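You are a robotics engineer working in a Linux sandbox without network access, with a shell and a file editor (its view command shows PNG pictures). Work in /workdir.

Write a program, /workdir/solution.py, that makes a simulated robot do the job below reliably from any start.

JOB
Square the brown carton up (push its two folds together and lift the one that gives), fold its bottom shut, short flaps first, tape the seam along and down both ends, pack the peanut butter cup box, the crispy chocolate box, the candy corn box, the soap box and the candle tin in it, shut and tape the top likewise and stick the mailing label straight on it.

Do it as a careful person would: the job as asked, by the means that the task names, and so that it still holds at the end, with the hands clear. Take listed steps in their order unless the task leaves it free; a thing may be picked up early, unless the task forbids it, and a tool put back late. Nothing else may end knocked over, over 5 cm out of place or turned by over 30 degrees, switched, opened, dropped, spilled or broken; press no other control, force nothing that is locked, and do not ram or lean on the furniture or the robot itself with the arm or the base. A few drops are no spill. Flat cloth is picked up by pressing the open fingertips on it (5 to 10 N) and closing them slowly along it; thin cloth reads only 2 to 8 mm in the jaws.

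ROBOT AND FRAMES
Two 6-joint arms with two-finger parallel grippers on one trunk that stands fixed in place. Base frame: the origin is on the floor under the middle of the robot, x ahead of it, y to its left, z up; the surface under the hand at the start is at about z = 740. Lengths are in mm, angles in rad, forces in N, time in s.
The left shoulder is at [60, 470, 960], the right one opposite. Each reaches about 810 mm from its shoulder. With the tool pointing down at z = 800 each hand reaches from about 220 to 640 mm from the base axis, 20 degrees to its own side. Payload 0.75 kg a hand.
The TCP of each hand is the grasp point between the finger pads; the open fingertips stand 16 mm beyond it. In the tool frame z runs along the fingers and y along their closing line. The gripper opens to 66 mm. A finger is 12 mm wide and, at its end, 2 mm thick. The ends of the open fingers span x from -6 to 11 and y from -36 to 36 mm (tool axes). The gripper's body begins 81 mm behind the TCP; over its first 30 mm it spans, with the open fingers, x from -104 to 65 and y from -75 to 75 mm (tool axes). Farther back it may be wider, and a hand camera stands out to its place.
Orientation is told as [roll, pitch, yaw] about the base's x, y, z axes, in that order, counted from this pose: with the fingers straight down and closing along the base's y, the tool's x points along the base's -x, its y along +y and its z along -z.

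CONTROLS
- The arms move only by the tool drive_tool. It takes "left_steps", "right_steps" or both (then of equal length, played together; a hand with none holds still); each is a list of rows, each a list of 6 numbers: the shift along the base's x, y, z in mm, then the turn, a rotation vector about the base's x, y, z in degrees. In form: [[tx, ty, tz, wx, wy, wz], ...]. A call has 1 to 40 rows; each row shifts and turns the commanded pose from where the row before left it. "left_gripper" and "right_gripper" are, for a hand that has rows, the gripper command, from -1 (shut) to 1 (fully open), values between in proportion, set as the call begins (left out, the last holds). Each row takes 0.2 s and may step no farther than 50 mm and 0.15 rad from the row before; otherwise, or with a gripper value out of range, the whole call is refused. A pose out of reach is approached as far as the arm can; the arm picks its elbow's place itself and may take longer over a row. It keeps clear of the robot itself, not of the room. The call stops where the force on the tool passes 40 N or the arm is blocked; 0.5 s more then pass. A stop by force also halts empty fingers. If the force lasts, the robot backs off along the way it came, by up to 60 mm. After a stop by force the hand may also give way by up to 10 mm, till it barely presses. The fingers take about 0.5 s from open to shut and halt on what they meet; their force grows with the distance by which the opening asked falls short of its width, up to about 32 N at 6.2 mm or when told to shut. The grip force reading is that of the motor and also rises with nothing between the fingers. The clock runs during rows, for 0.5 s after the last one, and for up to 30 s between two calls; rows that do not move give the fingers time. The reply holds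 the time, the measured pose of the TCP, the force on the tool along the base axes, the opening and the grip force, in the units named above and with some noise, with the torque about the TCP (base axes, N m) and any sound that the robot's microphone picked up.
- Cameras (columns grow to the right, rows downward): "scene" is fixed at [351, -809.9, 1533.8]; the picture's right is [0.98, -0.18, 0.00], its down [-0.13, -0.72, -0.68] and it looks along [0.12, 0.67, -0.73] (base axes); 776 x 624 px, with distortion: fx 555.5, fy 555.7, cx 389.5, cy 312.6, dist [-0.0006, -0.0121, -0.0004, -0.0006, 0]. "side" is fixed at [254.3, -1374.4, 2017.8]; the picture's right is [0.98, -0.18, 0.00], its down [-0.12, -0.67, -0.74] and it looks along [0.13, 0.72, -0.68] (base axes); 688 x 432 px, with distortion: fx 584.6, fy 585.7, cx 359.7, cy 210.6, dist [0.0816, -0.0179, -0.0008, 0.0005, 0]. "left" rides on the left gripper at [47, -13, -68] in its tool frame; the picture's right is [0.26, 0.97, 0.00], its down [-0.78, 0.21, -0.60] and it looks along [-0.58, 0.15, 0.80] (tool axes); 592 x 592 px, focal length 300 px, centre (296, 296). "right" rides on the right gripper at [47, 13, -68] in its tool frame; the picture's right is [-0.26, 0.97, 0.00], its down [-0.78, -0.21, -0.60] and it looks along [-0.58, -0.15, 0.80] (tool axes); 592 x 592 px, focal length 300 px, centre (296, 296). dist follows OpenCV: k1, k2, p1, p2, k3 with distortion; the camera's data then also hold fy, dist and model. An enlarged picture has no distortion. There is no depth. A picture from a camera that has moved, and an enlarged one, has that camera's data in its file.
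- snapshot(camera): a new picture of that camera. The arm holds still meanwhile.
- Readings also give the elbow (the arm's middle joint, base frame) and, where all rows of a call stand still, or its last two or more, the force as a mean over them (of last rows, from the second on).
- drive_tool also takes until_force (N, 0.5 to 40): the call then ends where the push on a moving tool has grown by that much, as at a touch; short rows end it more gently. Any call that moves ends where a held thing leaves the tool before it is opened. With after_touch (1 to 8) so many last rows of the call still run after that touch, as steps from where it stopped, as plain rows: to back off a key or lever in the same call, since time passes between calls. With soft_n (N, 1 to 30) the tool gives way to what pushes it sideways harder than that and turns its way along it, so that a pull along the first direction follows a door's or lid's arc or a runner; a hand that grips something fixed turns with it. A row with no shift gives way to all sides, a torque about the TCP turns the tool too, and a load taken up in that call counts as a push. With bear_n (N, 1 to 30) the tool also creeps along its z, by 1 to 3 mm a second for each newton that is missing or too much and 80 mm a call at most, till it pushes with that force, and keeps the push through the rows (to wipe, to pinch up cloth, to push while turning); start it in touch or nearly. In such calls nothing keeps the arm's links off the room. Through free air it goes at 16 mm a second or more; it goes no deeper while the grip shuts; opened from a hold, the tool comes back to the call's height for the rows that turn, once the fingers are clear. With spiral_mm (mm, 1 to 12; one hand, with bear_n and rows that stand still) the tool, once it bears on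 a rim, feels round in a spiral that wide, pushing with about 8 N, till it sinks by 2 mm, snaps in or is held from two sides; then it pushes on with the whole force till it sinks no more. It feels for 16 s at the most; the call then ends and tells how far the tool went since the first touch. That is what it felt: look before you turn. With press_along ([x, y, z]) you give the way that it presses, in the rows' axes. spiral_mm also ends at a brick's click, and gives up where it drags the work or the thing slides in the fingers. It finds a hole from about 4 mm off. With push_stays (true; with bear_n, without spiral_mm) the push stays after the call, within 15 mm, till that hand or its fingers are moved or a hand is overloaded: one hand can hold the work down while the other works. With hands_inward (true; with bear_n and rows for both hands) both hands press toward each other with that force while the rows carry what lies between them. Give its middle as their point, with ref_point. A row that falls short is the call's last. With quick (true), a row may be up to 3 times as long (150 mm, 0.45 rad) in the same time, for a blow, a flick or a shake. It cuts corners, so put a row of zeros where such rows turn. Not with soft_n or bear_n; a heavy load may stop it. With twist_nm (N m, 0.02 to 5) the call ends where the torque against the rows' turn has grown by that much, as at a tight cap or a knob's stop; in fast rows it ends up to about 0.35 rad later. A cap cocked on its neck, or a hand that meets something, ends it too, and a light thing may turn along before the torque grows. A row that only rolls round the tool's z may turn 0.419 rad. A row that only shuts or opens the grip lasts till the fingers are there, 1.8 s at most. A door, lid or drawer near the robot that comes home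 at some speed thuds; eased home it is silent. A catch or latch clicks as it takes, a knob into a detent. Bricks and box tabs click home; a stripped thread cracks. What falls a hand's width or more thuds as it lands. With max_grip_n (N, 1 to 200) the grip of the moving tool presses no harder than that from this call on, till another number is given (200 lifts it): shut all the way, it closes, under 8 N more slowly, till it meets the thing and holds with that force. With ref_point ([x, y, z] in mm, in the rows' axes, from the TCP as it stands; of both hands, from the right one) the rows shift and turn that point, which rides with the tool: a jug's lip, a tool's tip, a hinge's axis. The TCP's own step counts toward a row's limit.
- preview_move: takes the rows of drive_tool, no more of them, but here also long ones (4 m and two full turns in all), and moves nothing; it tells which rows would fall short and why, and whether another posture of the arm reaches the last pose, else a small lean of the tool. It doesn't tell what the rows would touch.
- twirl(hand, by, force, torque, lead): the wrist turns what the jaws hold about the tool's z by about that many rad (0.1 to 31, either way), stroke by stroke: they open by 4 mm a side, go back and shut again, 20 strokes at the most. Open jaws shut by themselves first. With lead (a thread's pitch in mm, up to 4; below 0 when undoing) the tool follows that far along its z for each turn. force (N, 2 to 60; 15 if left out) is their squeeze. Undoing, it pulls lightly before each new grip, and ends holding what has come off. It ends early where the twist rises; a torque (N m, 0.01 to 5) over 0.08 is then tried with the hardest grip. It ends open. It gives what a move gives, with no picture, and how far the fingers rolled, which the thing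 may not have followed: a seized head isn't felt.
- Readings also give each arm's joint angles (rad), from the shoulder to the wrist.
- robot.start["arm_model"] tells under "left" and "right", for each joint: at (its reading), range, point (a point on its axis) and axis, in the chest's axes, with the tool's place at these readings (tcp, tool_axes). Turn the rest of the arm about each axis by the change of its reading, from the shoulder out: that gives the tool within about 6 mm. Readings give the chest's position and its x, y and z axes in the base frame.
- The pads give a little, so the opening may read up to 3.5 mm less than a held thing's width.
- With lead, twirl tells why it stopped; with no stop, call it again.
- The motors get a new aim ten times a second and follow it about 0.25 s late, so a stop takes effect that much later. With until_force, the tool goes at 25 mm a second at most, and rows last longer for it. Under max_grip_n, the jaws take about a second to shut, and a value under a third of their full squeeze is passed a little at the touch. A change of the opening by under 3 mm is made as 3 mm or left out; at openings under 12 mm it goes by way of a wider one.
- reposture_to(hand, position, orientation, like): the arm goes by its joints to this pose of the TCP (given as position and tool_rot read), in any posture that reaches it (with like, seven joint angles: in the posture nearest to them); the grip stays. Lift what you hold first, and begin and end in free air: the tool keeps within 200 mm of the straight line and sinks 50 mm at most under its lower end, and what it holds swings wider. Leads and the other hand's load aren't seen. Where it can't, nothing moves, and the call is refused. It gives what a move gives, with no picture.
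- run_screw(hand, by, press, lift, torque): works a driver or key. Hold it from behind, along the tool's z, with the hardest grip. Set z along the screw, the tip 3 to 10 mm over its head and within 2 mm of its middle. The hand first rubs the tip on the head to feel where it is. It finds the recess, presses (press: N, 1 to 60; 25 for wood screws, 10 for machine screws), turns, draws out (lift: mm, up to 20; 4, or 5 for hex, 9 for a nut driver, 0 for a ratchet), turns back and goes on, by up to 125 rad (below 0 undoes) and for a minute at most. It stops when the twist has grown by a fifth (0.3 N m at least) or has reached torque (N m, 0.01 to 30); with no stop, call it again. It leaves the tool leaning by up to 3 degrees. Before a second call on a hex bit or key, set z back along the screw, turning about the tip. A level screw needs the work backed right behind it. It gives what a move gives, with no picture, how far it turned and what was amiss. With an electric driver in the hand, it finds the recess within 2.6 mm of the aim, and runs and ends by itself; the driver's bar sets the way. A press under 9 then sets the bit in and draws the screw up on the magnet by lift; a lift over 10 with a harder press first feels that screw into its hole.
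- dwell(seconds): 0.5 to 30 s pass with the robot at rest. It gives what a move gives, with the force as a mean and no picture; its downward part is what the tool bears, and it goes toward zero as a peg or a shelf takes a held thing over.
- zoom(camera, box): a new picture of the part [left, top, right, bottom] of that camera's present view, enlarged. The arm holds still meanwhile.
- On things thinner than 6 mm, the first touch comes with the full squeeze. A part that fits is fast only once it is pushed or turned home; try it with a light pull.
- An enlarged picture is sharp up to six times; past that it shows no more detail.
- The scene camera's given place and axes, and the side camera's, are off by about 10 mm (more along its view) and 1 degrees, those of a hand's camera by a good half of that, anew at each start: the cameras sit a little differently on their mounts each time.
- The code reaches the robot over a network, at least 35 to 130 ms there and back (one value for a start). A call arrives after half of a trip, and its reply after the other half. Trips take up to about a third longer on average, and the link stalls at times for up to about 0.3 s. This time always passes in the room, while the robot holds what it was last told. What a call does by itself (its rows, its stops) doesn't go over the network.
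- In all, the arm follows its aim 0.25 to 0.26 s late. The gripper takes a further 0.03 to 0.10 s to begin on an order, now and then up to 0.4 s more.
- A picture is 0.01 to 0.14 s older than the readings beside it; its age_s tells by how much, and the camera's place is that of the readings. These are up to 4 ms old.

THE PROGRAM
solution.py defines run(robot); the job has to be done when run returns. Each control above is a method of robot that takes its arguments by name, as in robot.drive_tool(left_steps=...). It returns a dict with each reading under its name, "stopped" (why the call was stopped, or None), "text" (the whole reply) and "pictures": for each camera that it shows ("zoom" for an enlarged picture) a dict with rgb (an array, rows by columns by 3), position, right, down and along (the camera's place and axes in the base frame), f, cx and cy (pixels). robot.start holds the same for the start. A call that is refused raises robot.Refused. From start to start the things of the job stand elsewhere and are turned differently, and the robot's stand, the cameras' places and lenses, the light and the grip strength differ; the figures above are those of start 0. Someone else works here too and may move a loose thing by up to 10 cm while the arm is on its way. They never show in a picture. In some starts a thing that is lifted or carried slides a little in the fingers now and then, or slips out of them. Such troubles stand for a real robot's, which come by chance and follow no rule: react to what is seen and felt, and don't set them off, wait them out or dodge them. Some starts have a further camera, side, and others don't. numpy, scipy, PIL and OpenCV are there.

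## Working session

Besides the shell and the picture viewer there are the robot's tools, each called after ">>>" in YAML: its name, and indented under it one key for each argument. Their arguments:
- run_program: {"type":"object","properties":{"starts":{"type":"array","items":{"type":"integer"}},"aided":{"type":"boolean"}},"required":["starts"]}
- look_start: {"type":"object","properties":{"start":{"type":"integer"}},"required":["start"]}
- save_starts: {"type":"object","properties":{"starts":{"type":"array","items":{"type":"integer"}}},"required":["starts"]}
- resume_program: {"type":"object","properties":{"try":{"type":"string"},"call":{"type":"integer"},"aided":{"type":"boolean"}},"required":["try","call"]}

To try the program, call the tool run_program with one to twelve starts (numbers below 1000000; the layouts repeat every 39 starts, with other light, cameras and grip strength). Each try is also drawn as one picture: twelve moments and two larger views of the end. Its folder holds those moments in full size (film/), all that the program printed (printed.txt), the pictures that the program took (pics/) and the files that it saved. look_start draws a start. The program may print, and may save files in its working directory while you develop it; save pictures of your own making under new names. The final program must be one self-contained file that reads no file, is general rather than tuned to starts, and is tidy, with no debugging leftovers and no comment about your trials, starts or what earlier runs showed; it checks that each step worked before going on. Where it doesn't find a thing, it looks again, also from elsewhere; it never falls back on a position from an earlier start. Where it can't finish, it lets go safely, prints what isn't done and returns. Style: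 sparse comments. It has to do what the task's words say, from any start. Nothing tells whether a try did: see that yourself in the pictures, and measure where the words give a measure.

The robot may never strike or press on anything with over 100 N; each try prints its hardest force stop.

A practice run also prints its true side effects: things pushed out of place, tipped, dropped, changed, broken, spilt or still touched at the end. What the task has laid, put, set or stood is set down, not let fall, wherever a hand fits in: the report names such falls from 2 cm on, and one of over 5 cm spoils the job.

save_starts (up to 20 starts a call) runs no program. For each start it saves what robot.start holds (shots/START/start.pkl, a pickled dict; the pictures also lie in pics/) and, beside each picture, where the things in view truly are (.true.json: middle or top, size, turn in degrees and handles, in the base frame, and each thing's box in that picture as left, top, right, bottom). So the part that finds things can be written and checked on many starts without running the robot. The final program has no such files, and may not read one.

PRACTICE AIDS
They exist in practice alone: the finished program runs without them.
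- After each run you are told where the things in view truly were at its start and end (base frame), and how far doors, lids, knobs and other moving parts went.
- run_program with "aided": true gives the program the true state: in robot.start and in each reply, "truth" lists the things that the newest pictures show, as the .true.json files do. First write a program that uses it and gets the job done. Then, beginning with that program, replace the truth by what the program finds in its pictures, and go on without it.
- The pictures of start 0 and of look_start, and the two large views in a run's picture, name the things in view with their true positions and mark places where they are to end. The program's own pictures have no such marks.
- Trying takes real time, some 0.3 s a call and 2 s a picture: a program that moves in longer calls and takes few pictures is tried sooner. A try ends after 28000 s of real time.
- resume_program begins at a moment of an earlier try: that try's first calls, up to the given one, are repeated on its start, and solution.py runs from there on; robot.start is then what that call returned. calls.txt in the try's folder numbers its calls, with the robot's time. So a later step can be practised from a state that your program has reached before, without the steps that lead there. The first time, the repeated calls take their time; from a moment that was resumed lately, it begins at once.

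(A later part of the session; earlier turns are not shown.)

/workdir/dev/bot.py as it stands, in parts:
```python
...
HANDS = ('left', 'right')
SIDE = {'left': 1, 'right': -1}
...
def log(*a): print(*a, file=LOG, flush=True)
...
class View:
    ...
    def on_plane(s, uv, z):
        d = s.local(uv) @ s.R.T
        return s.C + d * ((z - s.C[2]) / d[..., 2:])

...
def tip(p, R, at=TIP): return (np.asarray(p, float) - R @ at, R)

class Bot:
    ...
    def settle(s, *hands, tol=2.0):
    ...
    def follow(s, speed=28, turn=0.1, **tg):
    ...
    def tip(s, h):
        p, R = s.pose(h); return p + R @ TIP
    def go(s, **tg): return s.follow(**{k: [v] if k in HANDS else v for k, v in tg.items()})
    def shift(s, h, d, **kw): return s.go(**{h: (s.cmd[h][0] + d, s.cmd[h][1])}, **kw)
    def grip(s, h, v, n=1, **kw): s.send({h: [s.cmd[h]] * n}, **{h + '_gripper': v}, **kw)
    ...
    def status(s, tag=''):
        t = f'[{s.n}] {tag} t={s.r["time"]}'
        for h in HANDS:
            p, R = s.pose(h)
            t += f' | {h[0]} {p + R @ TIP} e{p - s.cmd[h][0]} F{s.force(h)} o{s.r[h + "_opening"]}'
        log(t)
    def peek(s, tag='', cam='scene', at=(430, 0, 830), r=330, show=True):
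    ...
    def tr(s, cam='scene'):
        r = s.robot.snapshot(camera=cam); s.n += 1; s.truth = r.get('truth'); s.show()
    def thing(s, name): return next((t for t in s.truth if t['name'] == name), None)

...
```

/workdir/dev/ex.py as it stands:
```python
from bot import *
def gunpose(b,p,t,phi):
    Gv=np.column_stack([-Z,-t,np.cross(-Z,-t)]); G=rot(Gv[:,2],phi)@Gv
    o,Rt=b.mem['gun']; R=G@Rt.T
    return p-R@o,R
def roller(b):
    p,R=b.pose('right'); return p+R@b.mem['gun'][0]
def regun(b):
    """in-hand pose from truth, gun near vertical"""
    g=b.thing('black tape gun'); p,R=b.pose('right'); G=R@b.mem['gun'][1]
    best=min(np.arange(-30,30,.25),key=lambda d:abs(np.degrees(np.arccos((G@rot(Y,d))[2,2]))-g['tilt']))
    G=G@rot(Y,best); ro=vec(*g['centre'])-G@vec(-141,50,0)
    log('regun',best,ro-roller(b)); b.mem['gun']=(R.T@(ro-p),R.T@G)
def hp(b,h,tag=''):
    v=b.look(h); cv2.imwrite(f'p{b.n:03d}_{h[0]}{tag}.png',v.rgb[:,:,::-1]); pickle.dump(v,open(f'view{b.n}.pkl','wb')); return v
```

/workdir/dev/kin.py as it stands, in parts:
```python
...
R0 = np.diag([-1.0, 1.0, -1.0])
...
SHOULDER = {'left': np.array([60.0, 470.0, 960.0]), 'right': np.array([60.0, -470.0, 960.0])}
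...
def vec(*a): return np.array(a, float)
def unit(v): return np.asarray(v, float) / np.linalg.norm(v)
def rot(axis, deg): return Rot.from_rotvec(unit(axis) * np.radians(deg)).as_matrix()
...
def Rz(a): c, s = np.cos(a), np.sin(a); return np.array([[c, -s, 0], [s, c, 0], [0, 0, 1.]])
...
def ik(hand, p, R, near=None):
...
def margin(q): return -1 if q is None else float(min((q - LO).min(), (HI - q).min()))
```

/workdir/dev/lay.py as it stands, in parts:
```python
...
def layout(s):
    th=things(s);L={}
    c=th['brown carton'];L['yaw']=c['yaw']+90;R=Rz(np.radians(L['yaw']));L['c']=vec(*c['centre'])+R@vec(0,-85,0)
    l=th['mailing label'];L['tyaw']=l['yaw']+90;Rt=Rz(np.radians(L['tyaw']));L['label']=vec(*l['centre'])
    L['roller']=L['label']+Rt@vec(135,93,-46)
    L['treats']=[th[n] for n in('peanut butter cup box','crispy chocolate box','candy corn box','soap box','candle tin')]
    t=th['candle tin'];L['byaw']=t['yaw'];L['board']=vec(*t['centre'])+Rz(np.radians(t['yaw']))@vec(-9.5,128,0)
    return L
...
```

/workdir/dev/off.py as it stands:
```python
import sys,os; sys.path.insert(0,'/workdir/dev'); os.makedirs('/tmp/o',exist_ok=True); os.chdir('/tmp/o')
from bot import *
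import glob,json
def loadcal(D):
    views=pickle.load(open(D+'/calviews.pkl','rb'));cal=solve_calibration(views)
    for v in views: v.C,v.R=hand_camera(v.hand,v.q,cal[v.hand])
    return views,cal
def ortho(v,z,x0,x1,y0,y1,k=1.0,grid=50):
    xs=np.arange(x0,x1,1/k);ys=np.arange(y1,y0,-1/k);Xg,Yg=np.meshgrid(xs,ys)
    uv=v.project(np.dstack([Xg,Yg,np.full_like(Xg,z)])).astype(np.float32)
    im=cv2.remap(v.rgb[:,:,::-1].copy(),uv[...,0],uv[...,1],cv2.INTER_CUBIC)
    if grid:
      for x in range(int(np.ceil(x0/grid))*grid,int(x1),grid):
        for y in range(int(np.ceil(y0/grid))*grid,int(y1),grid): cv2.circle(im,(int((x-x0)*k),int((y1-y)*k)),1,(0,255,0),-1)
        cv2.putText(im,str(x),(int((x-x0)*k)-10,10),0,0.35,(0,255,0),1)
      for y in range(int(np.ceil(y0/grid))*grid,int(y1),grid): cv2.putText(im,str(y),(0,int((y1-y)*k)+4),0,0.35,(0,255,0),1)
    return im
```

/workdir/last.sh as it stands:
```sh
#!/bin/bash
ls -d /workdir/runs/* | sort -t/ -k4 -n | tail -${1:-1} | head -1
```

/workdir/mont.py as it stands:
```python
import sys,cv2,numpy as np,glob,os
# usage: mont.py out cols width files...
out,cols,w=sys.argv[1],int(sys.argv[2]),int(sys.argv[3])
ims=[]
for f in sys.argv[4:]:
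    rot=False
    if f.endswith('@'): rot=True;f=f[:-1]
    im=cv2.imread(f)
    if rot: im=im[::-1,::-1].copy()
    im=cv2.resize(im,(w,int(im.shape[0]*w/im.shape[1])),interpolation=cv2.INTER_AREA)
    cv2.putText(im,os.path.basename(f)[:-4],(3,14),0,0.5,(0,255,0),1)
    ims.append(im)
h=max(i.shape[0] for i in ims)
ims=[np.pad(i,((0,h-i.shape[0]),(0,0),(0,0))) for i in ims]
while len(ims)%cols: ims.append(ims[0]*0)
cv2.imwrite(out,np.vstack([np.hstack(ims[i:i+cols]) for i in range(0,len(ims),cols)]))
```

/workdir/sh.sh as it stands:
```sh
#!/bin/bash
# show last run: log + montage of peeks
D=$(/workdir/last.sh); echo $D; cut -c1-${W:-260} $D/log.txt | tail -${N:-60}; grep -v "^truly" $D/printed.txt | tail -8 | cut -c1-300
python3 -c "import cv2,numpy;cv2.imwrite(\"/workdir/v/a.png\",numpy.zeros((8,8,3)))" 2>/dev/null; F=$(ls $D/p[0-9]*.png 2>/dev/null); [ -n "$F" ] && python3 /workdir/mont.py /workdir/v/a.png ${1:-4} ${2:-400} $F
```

View /workdir/v/a.png

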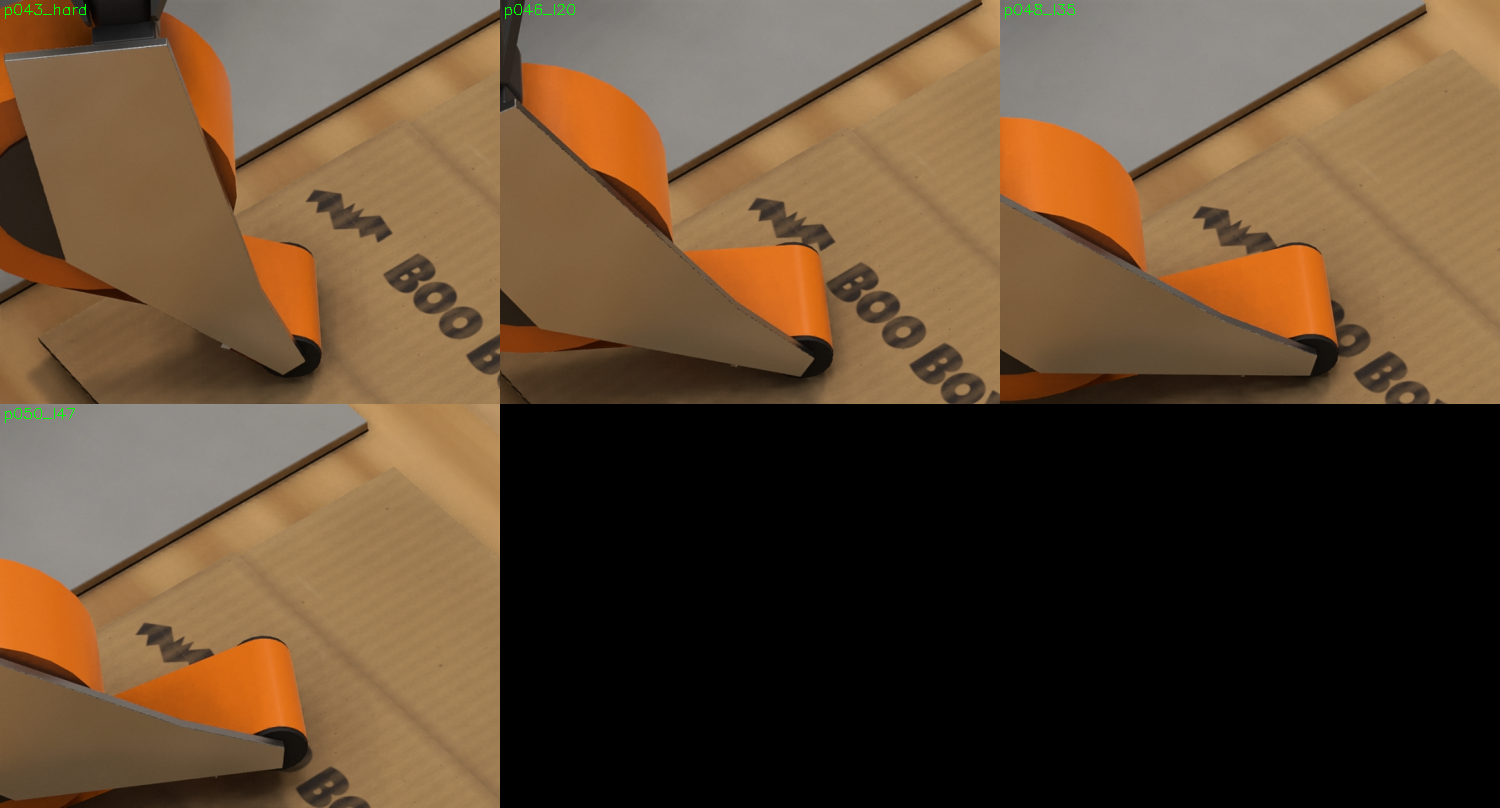

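```bash
cd /workdir
python3 dev/lay.py >/dev/null; python3 - <<'E'
import sys; sys.path.insert(0,'/workdir/dev')
from lay import *
for s in range(39):
    L=layout(s); print(s,'c',L['c'][:2].round(),round(L['yaw']),'roller',L['roller'][:2].round(),round(L['tyaw']),'brd',L['board'][:2].round(),round(L['byaw']), 'maxreach',max(round(np.linalg.norm(vec(*t['centre'][:2])-(60,470))) for t in L['treats']))
E
```

```text
0 c [445. -61.] -16 roller [ 609. -466.] -6 brd [517. 324.] -100 maxreach 581
1 c [417.  20.] 16 roller [ 578. -336.] -1 brd [505. 448.] 94 maxreach 572
2 c [424. -82.] -12 roller [ 605. -420.] 11 brd [390. 345.] 6 maxreach 433
3 c [450.  -0.] -7 roller [ 614. -321.] 2 brd [597. 443.] 119 maxreach 645
4 c [389.  40.] 0 roller [ 549. -326.] 0 brd [494. 370.] 88 maxreach 570
5 c [395.  83.] 15 roller [ 554. -299.] -3 brd [426. 466.] -101 maxreach 469
6 c [479. -48.] -3 roller [ 650. -397.] -8 brd [574. 395.] -126 maxreach 625
7 c [422. -36.] 9 roller [ 580. -391.] 4 brd [435. 383.] -169 maxreach 470
8 c [346.  17.] -11 roller [ 561. -331.] -5 brd [534. 445.] -128 maxreach 580
9 c [411.  14.] -20 roller [ 604. -339.] 17 brd [521. 386.] 109 maxreach 580
10 c [394. -32.] -5 roller [ 609. -389.] 2 brd [477. 395.] -29 maxreach 504
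11 c [488.  -8.] 2 roller [ 589. -411.] -3 brd [506. 384.] -115 maxreach 559
12 c [389.  34.] 8 roller [ 550. -350.] -12 brd [530. 446.] -124 maxreach 576
13 c [456. -56.] -10 roller [ 597. -375.] 8 brd [608. 383.] -78 maxreach 661
14 c [400. -34.] 9 roller [ 605. -402.] -5 brd [464. 398.] 80 maxreach 539
15 c [423.  21.] 14 roller [ 595. -304.] 8 brd [516. 464.] -177 maxreach 517
16 c [439. -10.] 0 roller [ 599. -376.] 0 brd [512. 404.] -96 maxreach 555
17 c [389. -10.] 0 roller [ 549. -376.] 0 brd [568. 393.] -120 maxreach 619
18 c [419. -10.] 8 roller [ 592. -355.] 5 brd [621. 332.] 87 maxreach 702
19 c [329.  27.] -7 roller [ 573. -319.] 9 brd [568. 388.] 97 maxreach 637
20 c [469. -71.] -3 roller [ 595. -471.] -5 brd [418. 363.] 179 maxreach 450
21 c [387.  63.] 24 roller [ 554. -360.] -8 brd [541. 453.] 105 maxreach 603
22 c [394.  32.] -30 roller [ 566. -333.] 1 brd [431. 494.] -73 maxreach 476
23 c [462. -39.] -2 roller [ 597. -363.] 2 brd [496. 424.] 178 maxreach 498
24 c [439. -10.] 0 roller [ 599. -376.] 0 brd [520. 393.] -162 maxreach 554
25 c [412. -45.] 14 roller [ 584. -388.] -3 brd [550. 392.] 55 maxreach 617
26 c [442.  79.] 5 roller [ 548. -275.] -4 brd [477. 493.] 114 maxreach 537
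27 c [430.  14.] -26 roller [ 600. -357.] 8 brd [563. 410.] 98 maxreach 629
28 c [372. 131.] -7 roller [ 567. -218.] 2 brd [449. 517.] 74 maxreach 515
29 c [439. -10.] 0 roller [ 599. -376.] 0 brd [527. 349.] -74 maxreach 589
30 c [439. -10.] 0 roller [ 599. -376.] 0 brd [463. 408.] 113 maxreach 517
31 c [432.  28.] -6 roller [ 590. -348.] 2 brd [563. 395.] 84 maxreach 636
32 c [435. -57.] -11 roller [ 562. -403.] -2 brd [459. 392.] 42 maxreach 520
33 c [400. -12.] -22 roller [ 550. -396.] -11 brd [472. 446.] -74 maxreach 519
34 c [399.  73.] 24 roller [ 565. -244.] 10 brd [525. 471.] -100 maxreach 567
35 c [489.  90.] 0 roller [ 649. -276.] 0 brd [502. 507.] 11 maxreach 495
36 c [389. 140.] 0 roller [ 549. -226.] 0 brd [489. 554.] 76 maxreach 558
37 c [389.  40.] 0 roller [ 549. -326.] 0 brd [509. 444.] -95 maxreach 547
38 c [413. -48.] 15 roller [ 596. -366.] 6 brd [541. 359.] -106 maxreach 592
```

View /workdir/v/a.png

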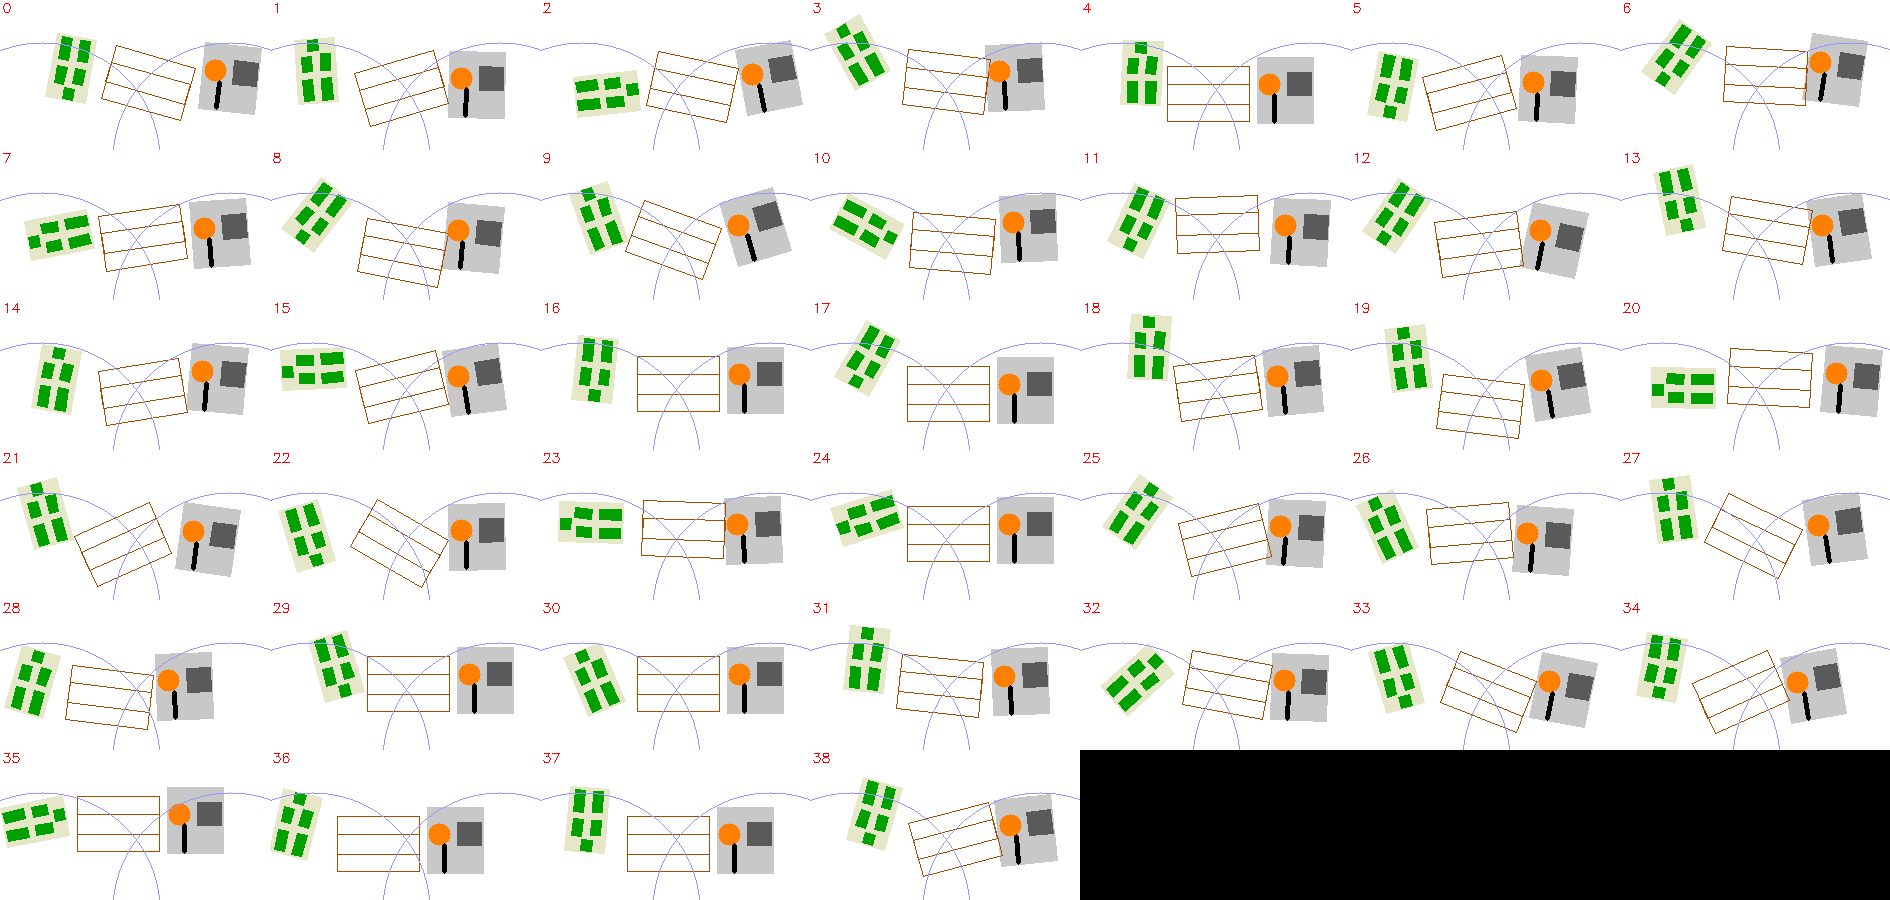

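```bash
cd /workdir
python3 - <<'E'
import sys; sys.path.insert(0,'/workdir/dev')
from off import *
d=pickle.load(open('/workdir/shots/16/start.pkl','rb'))
v=View(d['pictures']['scene'])
for z in (833,):
  for uv in [(624,87),(283,25),(500,205),(776,400),(345,40),(760,335),(600,20),(700,85)]: print(z,uv,v.on_plane(uv,z))
ims=[]
for s in (16,0,24,3,8,20):
    d=pickle.load(open(f'/workdir/shots/{s}/start.pkl','rb'))
    k='side' if 'side' in d['pictures'] else 'scene'
    ims.append(cv2.resize(d['pictures'][k]['rgb'][:,:,::-1],(600,400)))
cv2.imwrite('/workdir/v/a.png',np.vstack([np.hstack(ims[:3]),np.hstack(ims[3:])]))
E
```

```text
833 (624, 87) [-153.7   24.4  833. ]
833 (283, 25) [ 215.9 -542.5  833. ]
833 (500, 205) [232.5  83.4 833. ]
833 (776, 400) [203.3 557.4 833. ]
833 (345, 40) [ 151.4 -422.3  833. ]
833 (760, 335) [131.  488.1 833. ]
833 (600, 20) [-285.8 -141.7  833. ]
833 (700, 85) [-266.   111.7  833. ]
```

View /workdir/v/a.png

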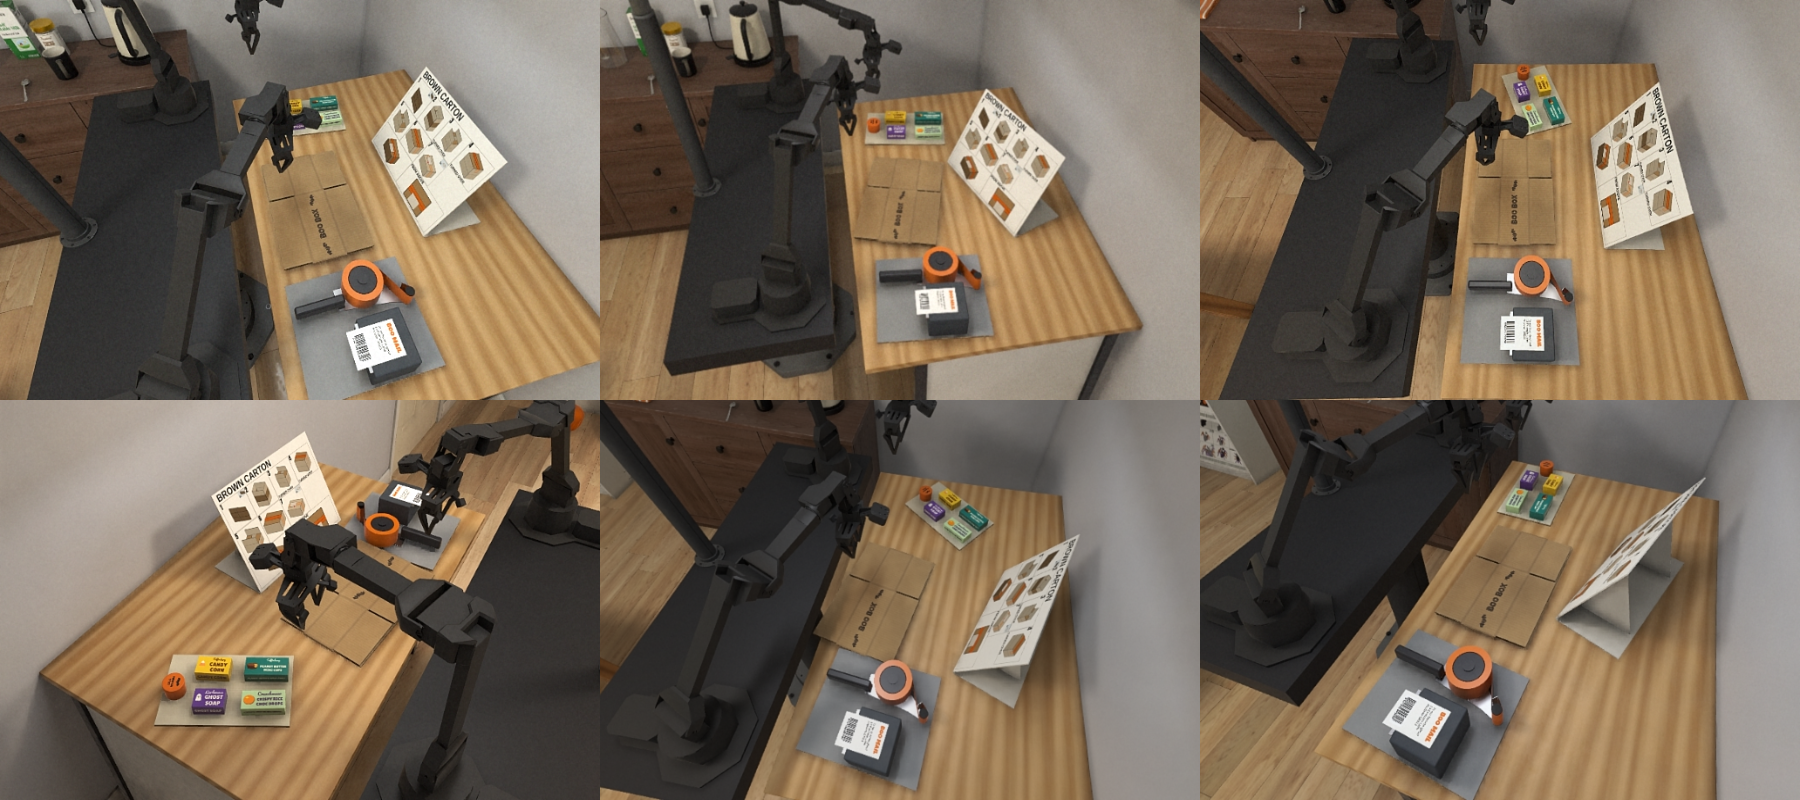

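```bash
cd /workdir; cat > /tmp/r.py <<'E'
import sys; sys.path.insert(0,'/workdir/dev')
from kin import *
np.set_printoptions(precision=2,suppress=True,linewidth=200)
def path(c,psi,top,beta,p0=-8,p1=55):
    t=vec(-np.sin(np.radians(psi)),np.cos(np.radians(psi)),0)
    Rg=rot(Y,-(90-beta))@R0; g=vec(-184,33,0)
    way=[(-136,-50,p0),(-136,12,p0),(-60,12,0),(30,12,10),(110,12,40),(136,0,p1),(136,-50,p1),(136,-50,25)]
    out=[]
    for a,b in zip(way,way[1:]):
        for f in np.linspace(0,1,8):
            s,h,phi=np.array(a)*(1-f)+np.array(b)*f
            Gv=np.column_stack([-Z,-t,np.cross(-Z,-t)]); G=rot(Gv[:,2],phi)@Gv
            out.append((vec(*c,top)+t*s+h*Z+G@g,G@Rg))
    return out
for beta in (51,58,90):
  for c in [(380,-60),(420,-50),(420,20),(460,0),(380,60)]:
    print(beta,c,end=': ')
    for psi in (30,45,55,65,75,90):
        dm=0;q5=9;m=9;ok=True
        for top in (846,930):
            q=None
            for p,R in path(c,psi,top,beta):
                dm=max(dm,np.linalg.norm(p-200*R[:,2]-SHOULDER['right']))
                q2=ik('right',p,R,q)
                if q2 is None: continue
                q=q2; q5=min(q5,abs(q[4])); m=min(m,margin(q))
        print(f'{psi}:{dm:.0f}/{q5:.2f}/{m:.1f}',end='  ')
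    print()
E
python3 /tmp/r.py
```

```text
51 (380, -60): 30:676/0.18/-1.1  45:591/0.38/-1.1  55:530/0.38/-1.2  65:559/0.36/-1.2  75:598/0.29/-1.3  90:655/0.02/-1.9  
51 (420, -50): 30:687/0.22/-1.0  45:599/0.42/-1.1  55:555/0.41/-1.1  65:594/0.37/-1.2  75:634/0.27/-1.4  90:691/0.06/-2.5  
51 (420, 20): 30:755/0.20/-0.0  45:666/0.44/-0.9  55:602/0.50/-0.9  65:620/0.46/-1.0  75:661/0.34/-1.2  90:721/0.06/-2.3  
51 (460, 0): 30:739/0.26/-0.9  45:647/0.52/-0.8  55:604/0.51/-0.9  65:644/0.44/-1.0  75:685/0.25/-1.2  90:744/0.04/-2.0  
51 (380, 60): 30:793/0.21/0.2  45:706/0.36/-0.8  55:644/0.52/-0.8  65:608/0.51/-0.9  75:649/0.44/-1.0  90:710/0.13/-1.4  
58 (380, -60): 30:653/0.11/-1.3  45:567/0.18/-1.3  55:506/0.19/-1.4  65:538/0.16/-1.5  75:579/0.10/-1.8  90:638/0.08/-1.4  
58 (420, -50): 30:664/0.14/-1.2  45:575/0.22/-1.3  55:533/0.21/-1.4  65:574/0.18/-1.5  75:616/0.10/-1.9  90:676/0.03/-2.0  
58 (420, 20): 30:732/0.00/0.1  45:642/0.28/-1.0  55:579/0.29/-1.1  65:600/0.26/-1.2  75:642/0.17/-1.5  90:705/0.05/-1.4  
58 (460, 0): 30:715/0.09/-1.1  45:623/0.31/-1.0  55:582/0.30/-1.1  65:625/0.24/-1.3  75:667/0.12/-1.6  90:729/0.03/-2.2  
58 (380, 60): 30:770/0.13/0.4  45:683/0.21/-1.0  55:620/0.31/-1.0  65:587/0.31/-1.1  75:629/0.24/-1.3  90:693/0.04/-2.6  
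90 (380, -60): 30:552/0.51/-0.1  45:469/0.47/-1.2  55:420/0.46/-1.0  65:465/0.48/-0.8  75:511/0.54/-0.4  90:578/0.73/0.2  
90 (420, -50): 30:564/0.48/-1.5  45:480/0.44/-1.2  55:458/0.44/-0.9  65:504/0.48/-0.6  75:550/0.56/-0.2  90:617/0.80/0.0  
90 (420, 20): 30:633/0.48/-0.0  45:548/0.39/-1.4  55:491/0.37/-1.1  65:530/0.40/-0.7  75:576/0.49/-0.3  90:646/0.71/0.0  
90 (460, 0): 30:618/0.43/-0.1  45:533/0.36/-1.3  55:511/0.36/-0.9  65:557/0.42/-0.5  75:603/0.53/-0.1  90:672/0.80/0.2  
90 (380, 60): 30:670/0.54/-0.0  45:587/0.40/-1.6  55:530/0.36/-1.3  65:516/0.36/-0.9  75:562/0.42/-0.5  90:632/0.61/0.1  
```

```bash
cd /workdir; cat > /tmp/r.py <<'E'
import sys; sys.path.insert(0,'/workdir/dev')
from kin import *
np.set_printoptions(precision=2,suppress=True,linewidth=200)
def path(c,psi,top,beta,flip,p0=-8,p1=55):
    t=vec(-np.sin(np.radians(psi)),np.cos(np.radians(psi)),0)
    Rg=rot(Y,-(90-beta))@R0@Rz(np.pi*flip); g=vec(-184,33,0)
    way=[(-136,-50,p0),(-136,12,p0),(-60,12,0),(30,12,10),(110,12,40),(136,0,p1),(136,-50,p1),(136,-50,25)]
    out=[]
    for a,b in zip(way,way[1:]):
        for f in np.linspace(0,1,8):
            s,h,phi=np.array(a)*(1-f)+np.array(b)*f
            Gv=np.column_stack([-Z,-t,np.cross(-Z,-t)]); G=rot(Gv[:,2],phi)@Gv
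            out.append((vec(*c,top)+t*s+h*Z+G@g,G@Rg))
    return out
for flip in (0,1):
 for beta in (90,75):
  for c in [(420,-30),(460,0)]:
   for psi in (45,60):
    for top in (846,930):
      for q0 in (vec(0,0,0,1.5,1,0),vec(0,0,0,-1.5,-1,0)):
        Q=[];q=None
        for p,R in path(c,psi,top,beta,flip):
            if q is None:
                q=ik('right',p,R); 
                if q[4]*q0[4]<0: q[4]*=-1;q[3]-=np.pi*np.sign(q[3]);q[5]-=np.pi*np.sign(q[5])
            q=ik('right',p,R,q);Q.append(q)
        Q=np.array(Q); m=min(margin(q) for q in Q)
        if m>0: print(flip,beta,c,psi,top,'m%.2f'%m,'q4',Q[[0,16,32,47,55],3],'q5',Q[[0,16,32,47,55],4],'q6',Q[[0,16,32,47,55],5])
E
python3 /tmp/r.py
```

```text
0 75 (420, -30) 45 930 m0.51 q4 [1.94 1.51 1.65 1.51 1.52] q5 [ 0.42  0.09 -0.82 -0.98 -0.7 ] q6 [1.2  1.6  0.96 0.93 1.39]
0 75 (420, -30) 45 930 m0.51 q4 [-1.2  -1.63 -1.49 -1.63 -1.62] q5 [-0.42 -0.09  0.82  0.98  0.7 ] q6 [-1.94 -1.54 -2.18 -2.21 -1.75]
0 75 (420, -30) 60 930 m0.25 q4 [1.55 1.42 1.39 1.18 1.12] q5 [ 0.68  0.45 -0.54 -0.82 -0.45] q6 [1.52 1.61 1.19 1.27 1.72]
0 75 (460, 0) 60 930 m0.59 q4 [1.4  1.25 1.43 1.17 1.13] q5 [ 0.67  0.47 -0.46 -0.72 -0.36] q6 [1.72 1.8  1.11 1.23 1.67]
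0 75 (460, 0) 60 930 m0.59 q4 [-1.74 -1.89 -1.71 -1.97 -2.01] q5 [-0.67 -0.47  0.46  0.72  0.36] q6 [-1.42 -1.35 -2.03 -1.91 -1.48]
1 90 (420, -30) 45 846 m0.41 q4 [-0.47 -0.15  0.9   0.94  0.78] q5 [-0.9  -0.7  -0.83 -0.96 -0.9 ] q6 [ 0.44  0.12 -1.4  -1.63 -0.98]
1 90 (420, -30) 45 930 m0.57 q4 [-0.58 -0.23  1.09  1.06  0.92] q5 [-0.7  -0.44 -0.71 -0.87 -0.76] q6 [ 0.61  0.21 -1.67 -1.81 -1.2 ]
1 90 (420, -30) 60 846 m0.58 q4 [-0.9  -0.72  0.43  0.55  0.32] q5 [-0.92 -0.77 -0.79 -1.01 -0.9 ] q6 [ 0.79  0.56 -1.01 -1.27 -0.64]
1 90 (420, -30) 60 930 m0.73 q4 [-1.04 -0.94  0.58  0.64  0.41] q5 [-0.8  -0.6  -0.56 -0.83 -0.67] q6 [ 1.01  0.85 -1.21 -1.42 -0.76]
1 90 (460, 0) 45 846 m0.31 q4 [-0.48 -0.18  0.89  0.94  0.76] q5 [-0.8  -0.62 -0.73 -0.85 -0.8 ] q6 [ 0.49  0.15 -1.44 -1.69 -1.02]
1 90 (460, 0) 45 930 m0.47 q4 [-0.61 -0.28  1.12  1.07  0.93] q5 [-0.61 -0.38 -0.62 -0.76 -0.66] q6 [ 0.66  0.27 -1.74 -1.89 -1.25]
1 90 (460, 0) 60 846 m0.44 q4 [-0.96 -0.78  0.35  0.47  0.25] q5 [-0.82 -0.69 -0.7  -0.9  -0.8 ] q6 [ 0.91  0.65 -0.97 -1.27 -0.61]
1 90 (460, 0) 60 930 m0.58 q4 [-1.13 -1.04  0.49  0.57  0.32] q5 [-0.73 -0.55 -0.48 -0.73 -0.59] q6 [ 1.15  0.97 -1.14 -1.4  -0.71]
1 75 (420, -30) 45 846 m0.37 q4 [-0.81 -0.35  1.43  1.39  1.27] q5 [-0.56 -0.28 -0.83 -1.   -0.74] q6 [ 0.76  0.31 -1.86 -2.   -1.42]
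1 75 (420, -30) 45 930 m0.51 q4 [1.94 1.51 1.65 1.51 1.52] q5 [ 0.42  0.09 -0.82 -0.98 -0.7 ] q6 [-1.94 -1.54 -2.18 -2.21 -1.75]
1 75 (420, -30) 45 930 m0.51 q4 [-1.2  -1.63 -1.49 -1.63 -1.62] q5 [-0.42 -0.09  0.82  0.98  0.7 ] q6 [1.2  1.6  0.96 0.93 1.39]
1 75 (420, -30) 60 846 m0.62 q4 [-1.33 -1.22  1.03  1.02  0.76] q5 [-0.71 -0.48 -0.64 -0.92 -0.6 ] q6 [ 1.18  1.05 -1.52 -1.62 -1.01]
1 75 (420, -30) 60 930 m0.77 q4 [1.55 1.42 1.39 1.18 1.12] q5 [ 0.68  0.45 -0.54 -0.82 -0.45] q6 [-1.62 -1.53 -1.95 -1.87 -1.42]
1 75 (460, 0) 45 846 m0.26 q4 [-0.9  -0.49  1.48  1.43  1.32] q5 [-0.48 -0.21 -0.75 -0.92 -0.66] q6 [ 0.88  0.46 -1.98 -2.13 -1.53]
1 75 (460, 0) 45 930 m0.38 q4 [ 1.79  0.99 -1.41 -1.57 -1.54] q5 [0.38 0.12 0.76 0.91 0.64] q6 [-1.76 -1.02  0.82  0.79  1.26]
1 75 (460, 0) 60 846 m0.50 q4 [-1.47 -1.38  1.01  0.99  0.72] q5 [-0.66 -0.45 -0.54 -0.82 -0.51] q6 [ 1.38  1.24 -1.56 -1.66 -1.03]
1 75 (460, 0) 60 930 m0.59 q4 [1.4  1.25 1.43 1.17 1.13] q5 [ 0.67  0.47 -0.46 -0.72 -0.36] q6 [-1.42 -1.35 -2.03 -1.91 -1.48]
1 75 (460, 0) 60 930 m0.59 q4 [-1.74 -1.89 -1.71 -1.97 -2.01] q5 [-0.67 -0.47  0.46  0.72  0.36] q6 [1.72 1.8  1.11 1.23 1.67]
```

```bash
cd /workdir
cat > dev/steps.py <<'E'
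from ex import *
rad=np.radians
def frame(yaw): return Rz(rad(yaw))
def square(b,c,yaw):
    F=frame(yaw); W=lambda x,y,z: vec(c[0],c[1],0)+F@vec(x,y,z)
    RL=F@aim(vec(0,-np.sin(0.7),-np.cos(0.7)),y=X)
    RR=lambda t: F@aim(vec(0,np.sin(rad(t)),-np.cos(rad(t))),y=-X)
    b.go(left=tip(W(0,216,800),RL),right=tip(W(0,-216,830),RR(12)))
    b.go(left=tip(W(0,214,756),RL),right=tip(W(0,-216,758),RR(12)),speed=12)
    b.settle(*HANDS,tol=3)
    b.go(left=tip(W(0,212,742),RL),right=tip(W(0,-216,745),RR(12)),speed=5)
    b.go(left=tip(W(0,203,742),RL),right=tip(W(0,-190,745),RR(12)),speed=5); b.status('pushed')
    def arc(a0,a1,hinge=-35,step=4):
        P=[]
        for a in np.linspace(a0,a1,int(abs(a1-a0)/step)+1)[1:]:
            t=rad(a); r=158; off=np.interp(a,[0,30,60],[0,4,7])
            P.append(tip(W(0,hinge-r*np.cos(t)-off*np.sin(t),745+r*np.sin(t)-off*np.cos(t)),RR(np.interp(a,[0,10,45,135],[12,12,40,45]))))
        return P
    b.follow(right=arc(0,84)); b.status('84'); b.tr()
    b.go(left=tip(W(0,250,790),RL)); b.go(left=tip(W(-40,400,930),RL)); b.tr()
    b.follow(right=arc(84,137)); b.status('137'); b.tr()
    b.grip('right',1,40); b.grip('right',1,15); b.tr()
    b.follow(right=arc(137,65,step=8)); b.tr()
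def clamp(c,R,ax,k,half,tilt=30,at=(0,0,0),yaw=0):
    """poses of both hands pressing on opposite walls; ax points from right to left hand"""
    out={}
    for h in HANDS:
        n=-SIDE[h]*(R@ax); y=SIDE[h]*(R@k); m=np.cross(y,n)
        t=rad(tilt)*(m@-Z)+rad(yaw)*(m@np.cross(Z,n))
        out[h]=tip(c+R@vec(*at)-n*half,aim(n*np.cos(t)+m*np.sin(t),y=y))
    return out
def both(P): return {h:[p[h] for p in P] for h in HANDS}
def carton(b):
    """true carton frame: x long (right->left wall), y front->back wall, z bottom->top"""
    T={t['name']:vec(*t['centre']) for t in b.truth if 'centre' in t}
    n='brown carton '
    return T
E
cat > solution.py <<'E'
import sys; sys.path.insert(0,'/workdir/dev')
from steps import *
def run(robot):
    b=Bot(robot,'007_start16',19)
    square(b,(439,-10),0); b.peek('sq')
    T=carton(b); l,r=T['brown carton left wall'],T['brown carton right wall']
    c=(l+r)/2; c[2]=828; u=unit((l-r)*(1,1,0)); R=np.column_stack([u,Z,np.cross(u,Z)]); log(c,R)
    b.mem['c']=(c,R)
    k=-Z
    for half in (175,135):
        P=clamp(c,R,X,k,half,at=(0,15,0)); log({h:ik(h,*P[h]) for h in HANDS})
        b.go(**P,left_gripper=.5,right_gripper=.5)
    b.settle(*HANDS,tol=3)
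    b.go(**clamp(c,R,X,k,115,at=(0,15,0)),speed=5); b.status('clamp'); b.peek('clamp')
    c1=vec(420,0,877); P=[]
    for f in np.linspace(0,1,19)[1:]:
        a=f*90; z=max(c[2],740+88*np.cos(rad(a))+137*np.sin(rad(a)))+14*min(1,f*6)
        p=c+(c1-c)*f; p[2]=z
        P.append(clamp(p,rot(u,a)@R,X,k,115,at=(0,15,0)))
    b.follow(**both(P[:9])); b.status('half'); b.peek('half')
    b.follow(**both(P[9:])); b.status('turned'); b.peek('turned')
    R1=rot(u,90)@R
    b.go(**clamp(c1,R1,X,k,115,at=(0,15,0)),speed=4); b.status('down')
    b.go(**clamp(c1,R1,X,k,170,at=(0,15,0)),speed=10); b.peek('free')
E
```

```text
(no output)
```

>>> resume_program:
  try: "007_start16"
  call: 19
  aided: true

```text
start 16: the program crashed; ended at 62 s after 19 calls; force stops 0; side effects: none; picture: runs/018_start16/film.png
truly, at the start (base frame, mm): brown carton middle [439.0, 75.0, 742.0], turned -90.0 degrees; peanut butter cup box middle [611.0, 437.0, 760.0], turned -6.0 degrees; brown carton inside top [394.0, 75.0, 828.0], turned -90.0 degrees; crispy chocolate box middle [601.0, 345.0, 759.0], turned -4.0 degrees; candy corn box middle [477.0, 452.0, 761.0], turned -9.0 degrees; soap box middle [472.0, 359.0, 761.0], turned -6.0 degrees; candle tin middle [384.0, 408.0, 764.0], turned -96.0 degrees; mailing label middle [464.0, -469.0, 821.0], turned -90.0 degrees; brown carton back bottom flap middle [345.0, -95.0, 752.0], turned to 0.0 degrees (shut 90.0, open 0.0); brown carton front bottom flap middle [345.0, 75.0, 742.0], turned to 0.0 degrees (shut 90.0, open 0.0); brown carton left bottom flap middle [349.0, 110.0, 749.0], turned to 0.0 degrees (shut 90.0, open 0.0); brown carton back wall middle [439.0, -95.0, 752.0], turned to 178.0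 degrees (shut 90.0, open 0.0); brown carton right bottom flap middle [349.0, -130.0, 745.0], turned to -0.0 degrees (shut 90.0, open 0.0); brown carton left wall middle [439.0, 110.0, 749.0], turned to 2.0 degrees (shut 90.0, open 0.0); brown carton right wall middle [439.0, -130.0, 745.0], turned to 2.0 degrees (shut 90.0, open 0.0); brown carton back top flap middle [533.0, -95.0, 752.0], turned to 0.0 degrees (shut 90.0, open 0.0)
truly, at the end (base frame, mm): brown carton middle [441.0, 185.0, 742.0], turned -93.0 degrees; peanut butter cup box middle [611.0, 438.0, 760.0], turned -6.0 degrees; brown carton inside top [396.0, 188.0, 828.0], turned -93.0 degrees; crispy chocolate box middle [601.0, 345.0, 759.0], turned -4.0 degrees; candy corn box middle [477.0, 453.0, 761.0], turned -9.0 degrees; soap box middle [472.0, 360.0, 761.0], turned -6.0 degrees; candle tin middle [384.0, 408.0, 764.0], turned -96.0 degrees; mailing label middle [464.0, -469.0, 821.0], turned -90.0 degrees; brown carton right wall middle [429.0, -9.0, 784.0], turned to 29.7 degrees (shut 90.0, open 0.0); brown carton right top flap middle [519.0, -14.0, 784.0], turned to 0.1 degrees (shut 90.0, open 0.0); brown carton back wall middle [432.0, 38.0, 830.0], turned to 150.3 degrees (shut 90.0, open 0.0); brown carton back top flap middle [526.0, 33.0, 830.0], turned to 0.0 degrees (shut 90.0, open 0.0); brown carton right bottom flap middle [340.0, -4.0, 784.0], turned to -0.0 degrees (shut 90.0, open 0.0); brown carton back bottom flap middle [339.0, 44.0, 830.0], turned to 0.0 degrees (shut 90.0, open 0.0); black tape gun middle [458.0, -326.0, 775.0], turned 0.0 degrees; brown carton left bottom flap middle [354.0, 238.0, 788.0], turned to 0.0 degrees (shut 90.0, open 0.0)
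truly, parts that move: brown carton back bottom flap turns from 90 (shut) to 0 (open) degrees: 0 at the start, 0 to 0 on the way, 0 at the end; brown carton front bottom flap turns from 90 (shut) to 0 (open) degrees: 0 at the start, 0 to 0 on the way, 0 at the end; brown carton left bottom flap turns from 90 (shut) to 0 (open) degrees: 0 at the start, 0 to 0 on the way, 0 at the end; brown carton back wall turns from 90 (shut) to 0 (open) degrees: 178 at the start, 99.2 to 178 on the way, 150.3 at the end; brown carton right bottom flap turns from 90 (shut) to 0 (open) degrees: -0 at the start, -0 to -0 on the way, -0 at the end; brown carton left wall turns from 90 (shut) to 0 (open) degrees: 2 at the start, 2 to 80.8 on the way, 56.8 at the end; brown carton right wall turns from 90 (shut) to 0 (open) degrees: 2 at the start, 2 to 80.8 on the way, 29.7 at the end; brown carton back top flap turns from 90 (shut) to 0 (open) degrees: 0 at the start, 0 to 0 on the way, 0 at the end
Traceback (most recent call last):
  File "solution.py", line 6, in run
    T=carton(b); l,r=T['brown carton left wall'],T['brown carton right wall']
                     ~^^^^^^^^^^^^^^^^^^^^^^^^^^
KeyError: 'brown carton left wall'
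```

```bash
cd /workdir; ./sh.sh 3 500
```

```text
/workdir/runs/018_start16
[19] resumed t=23.4 | l [376.6 327.9 979.9] e[ 0.9 -2.1 -4.2] F[ 4.8 -0.9  0.8] o66.0 | r [ 376.6 -326.5  987.7] e[0.8 3.3 3.7] F[3.1 1.2 0.7] o66.0
[25] pushed t=34.5 | l [441.5 200.9 743.4] e[2.4 7.9 1.3] F[-5.   7.2  4.7] o66.0 | r [ 444.3 -217.   743.5] e[  5.5 -16.9  -1.5] F[ -4.1 -10.3   1.3] o66.0
[26] 84 t=39.5 | l [447.4 207.  742.7] e[ 8.1 14.   0.8] F[-2.5  7.8  5.2] o66.0 | r [449.7 -73.6 907.1] e[10.6 -5.2  5.7] F[-1.4 -5.   6.4] o66.0
      C [449.0, 78.0, 742.0] y-89.0 t0, back B=0, back wall=99, left B=0, left T=0, left wall=81, right B=-0, right T=-0, right wall=81
      C [449.0, 78.0, 742.0] y-89.0 t0, back B=0, back T=0, back wall=99, left wall=81, right B=-0, right T=-0, right wall=81
[31] 137 t=46.9 | l [401.5 388.8 933.5] e[ 2.3 -1.1  3.5] F[ 0.6 -1.4 -2.6] o66.0 | r [443.3  62.9 852.3] e[ 4.4 -2.7 -5.4] F[-3.7 -3.8  0.4] o66.0
      C [437.0, 192.0, 780.0] y-95.0 t18, back B=0, back T=0, back wall=118, left B=0, left wall=62, right B=-0, right T=0, right wall=62
      C [438.0, 193.0, 782.0] y-95.0 t20, back B=0, back T=0, back wall=123, left B=0, left wall=57, right B=-0, right T=0, right wall=57
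      C [441.0, 185.0, 742.0] y-93.0 t0, back B=0, back T=0, back wall=150, left B=0, right B=-0, right T=0, right wall=30
      C [441.0, 185.0, 742.0] y-93.0 t0, back B=0, back T=0, back wall=150, left B=0, right B=-0, right T=0, right wall=30
  File "<frozen runpy>", line 203, in _run_module_as_main
  File "<frozen runpy>", line 88, in _run_code
  File "solution.py", line 6, in run
    T=carton(b); l,r=T['brown carton left wall'],T['brown carton right wall']
                     ~^^^^^^^^^^^^^^^^^^^^^^^^^^
KeyError: 'brown carton left wall'
```

View /workdir/v/a.png

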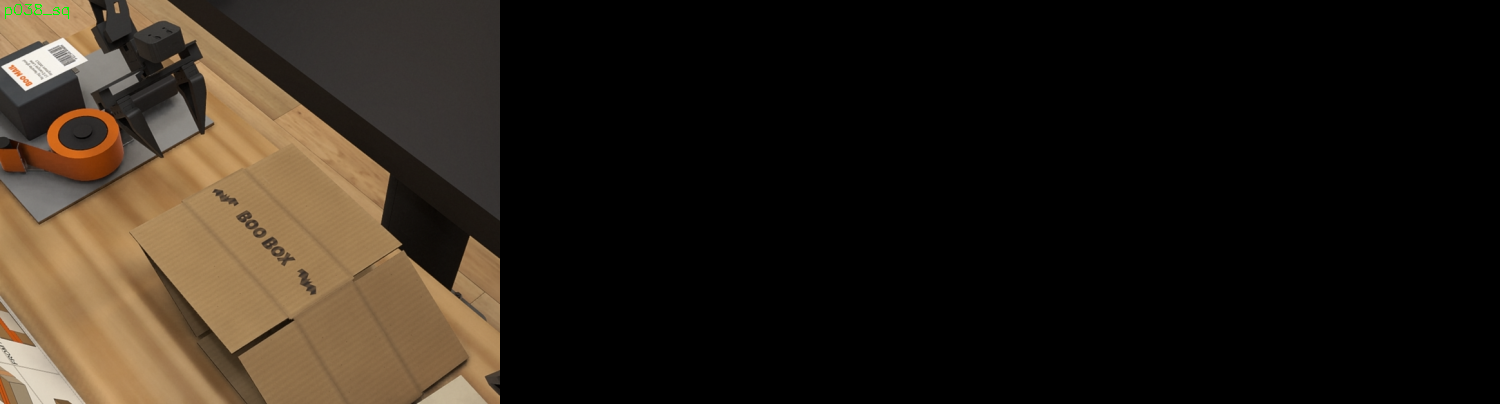

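```bash
cd /workdir; python3 - <<'E'
s=open('dev/steps.py').read()
a=s.index("    b.follow(right=arc(0,84))"); e=s.index("def clamp")
s=s[:a]+'''    b.follow(right=arc(0,84)); b.status('84')
    hinge=-35
    top=lambda a,dz: tip(W(0,hinge+85-173*np.cos(rad(a)),744+173*np.sin(rad(a))+dz),RL)
    b.follow(left=[tip(W(0,250,790),RL),tip(W(0,250,950),RL),top(81,35)]); b.tr()
    b.go(left=top(81,-10),speed=8); b.status('top'); b.tr()
    A=np.linspace(81,135,13)[1:]
    b.follow(left=[top(a,-10) for a in A],right=[tip(W(0,-100,950),RR(40))]*len(A)); b.status('135'); b.tr()
    b.grip('left',1,40); b.grip('left',1,15); b.tr()
    b.follow(left=[top(a,dz) for a,dz in zip(np.linspace(135,90,7),np.linspace(-10,-4,7))]); b.status('90'); b.tr()
    b.go(left=top(90,50)); b.tr()
'''+s[e:]
s=s.replace("""    b.follow(left=[top(a,-10) for a in A],right=[tip(W(0,-100,950),RR(40))]*len(A)); b.status('135')""","""    b.shift('right',F@vec(0,-60,30)); b.tr()
    b.follow(left=[top(a,-10) for a in A]); b.status('135')""")
open('dev/steps.py','w').write(s)
s=open('solution.py').read()
a=s.index("    T=carton(b)"); e=s.index("    b.mem['c']")
s=s[:a]+"""    t=b.thing('brown carton'); c=vec(*t['centre'][:2],828); u=frame(t['yaw']+90)@Y; R=np.column_stack([u,Z,np.cross(u,Z)]); log(c,R)
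"""+s[e:]
s=s.replace("    k=-Z\n","    k=-Z\n    b.go(left=tip(c+vec(0,190,130),b.cmd['left'][1]))\n")
open('solution.py','w').write(s)
E
```

```text
(no output)
```

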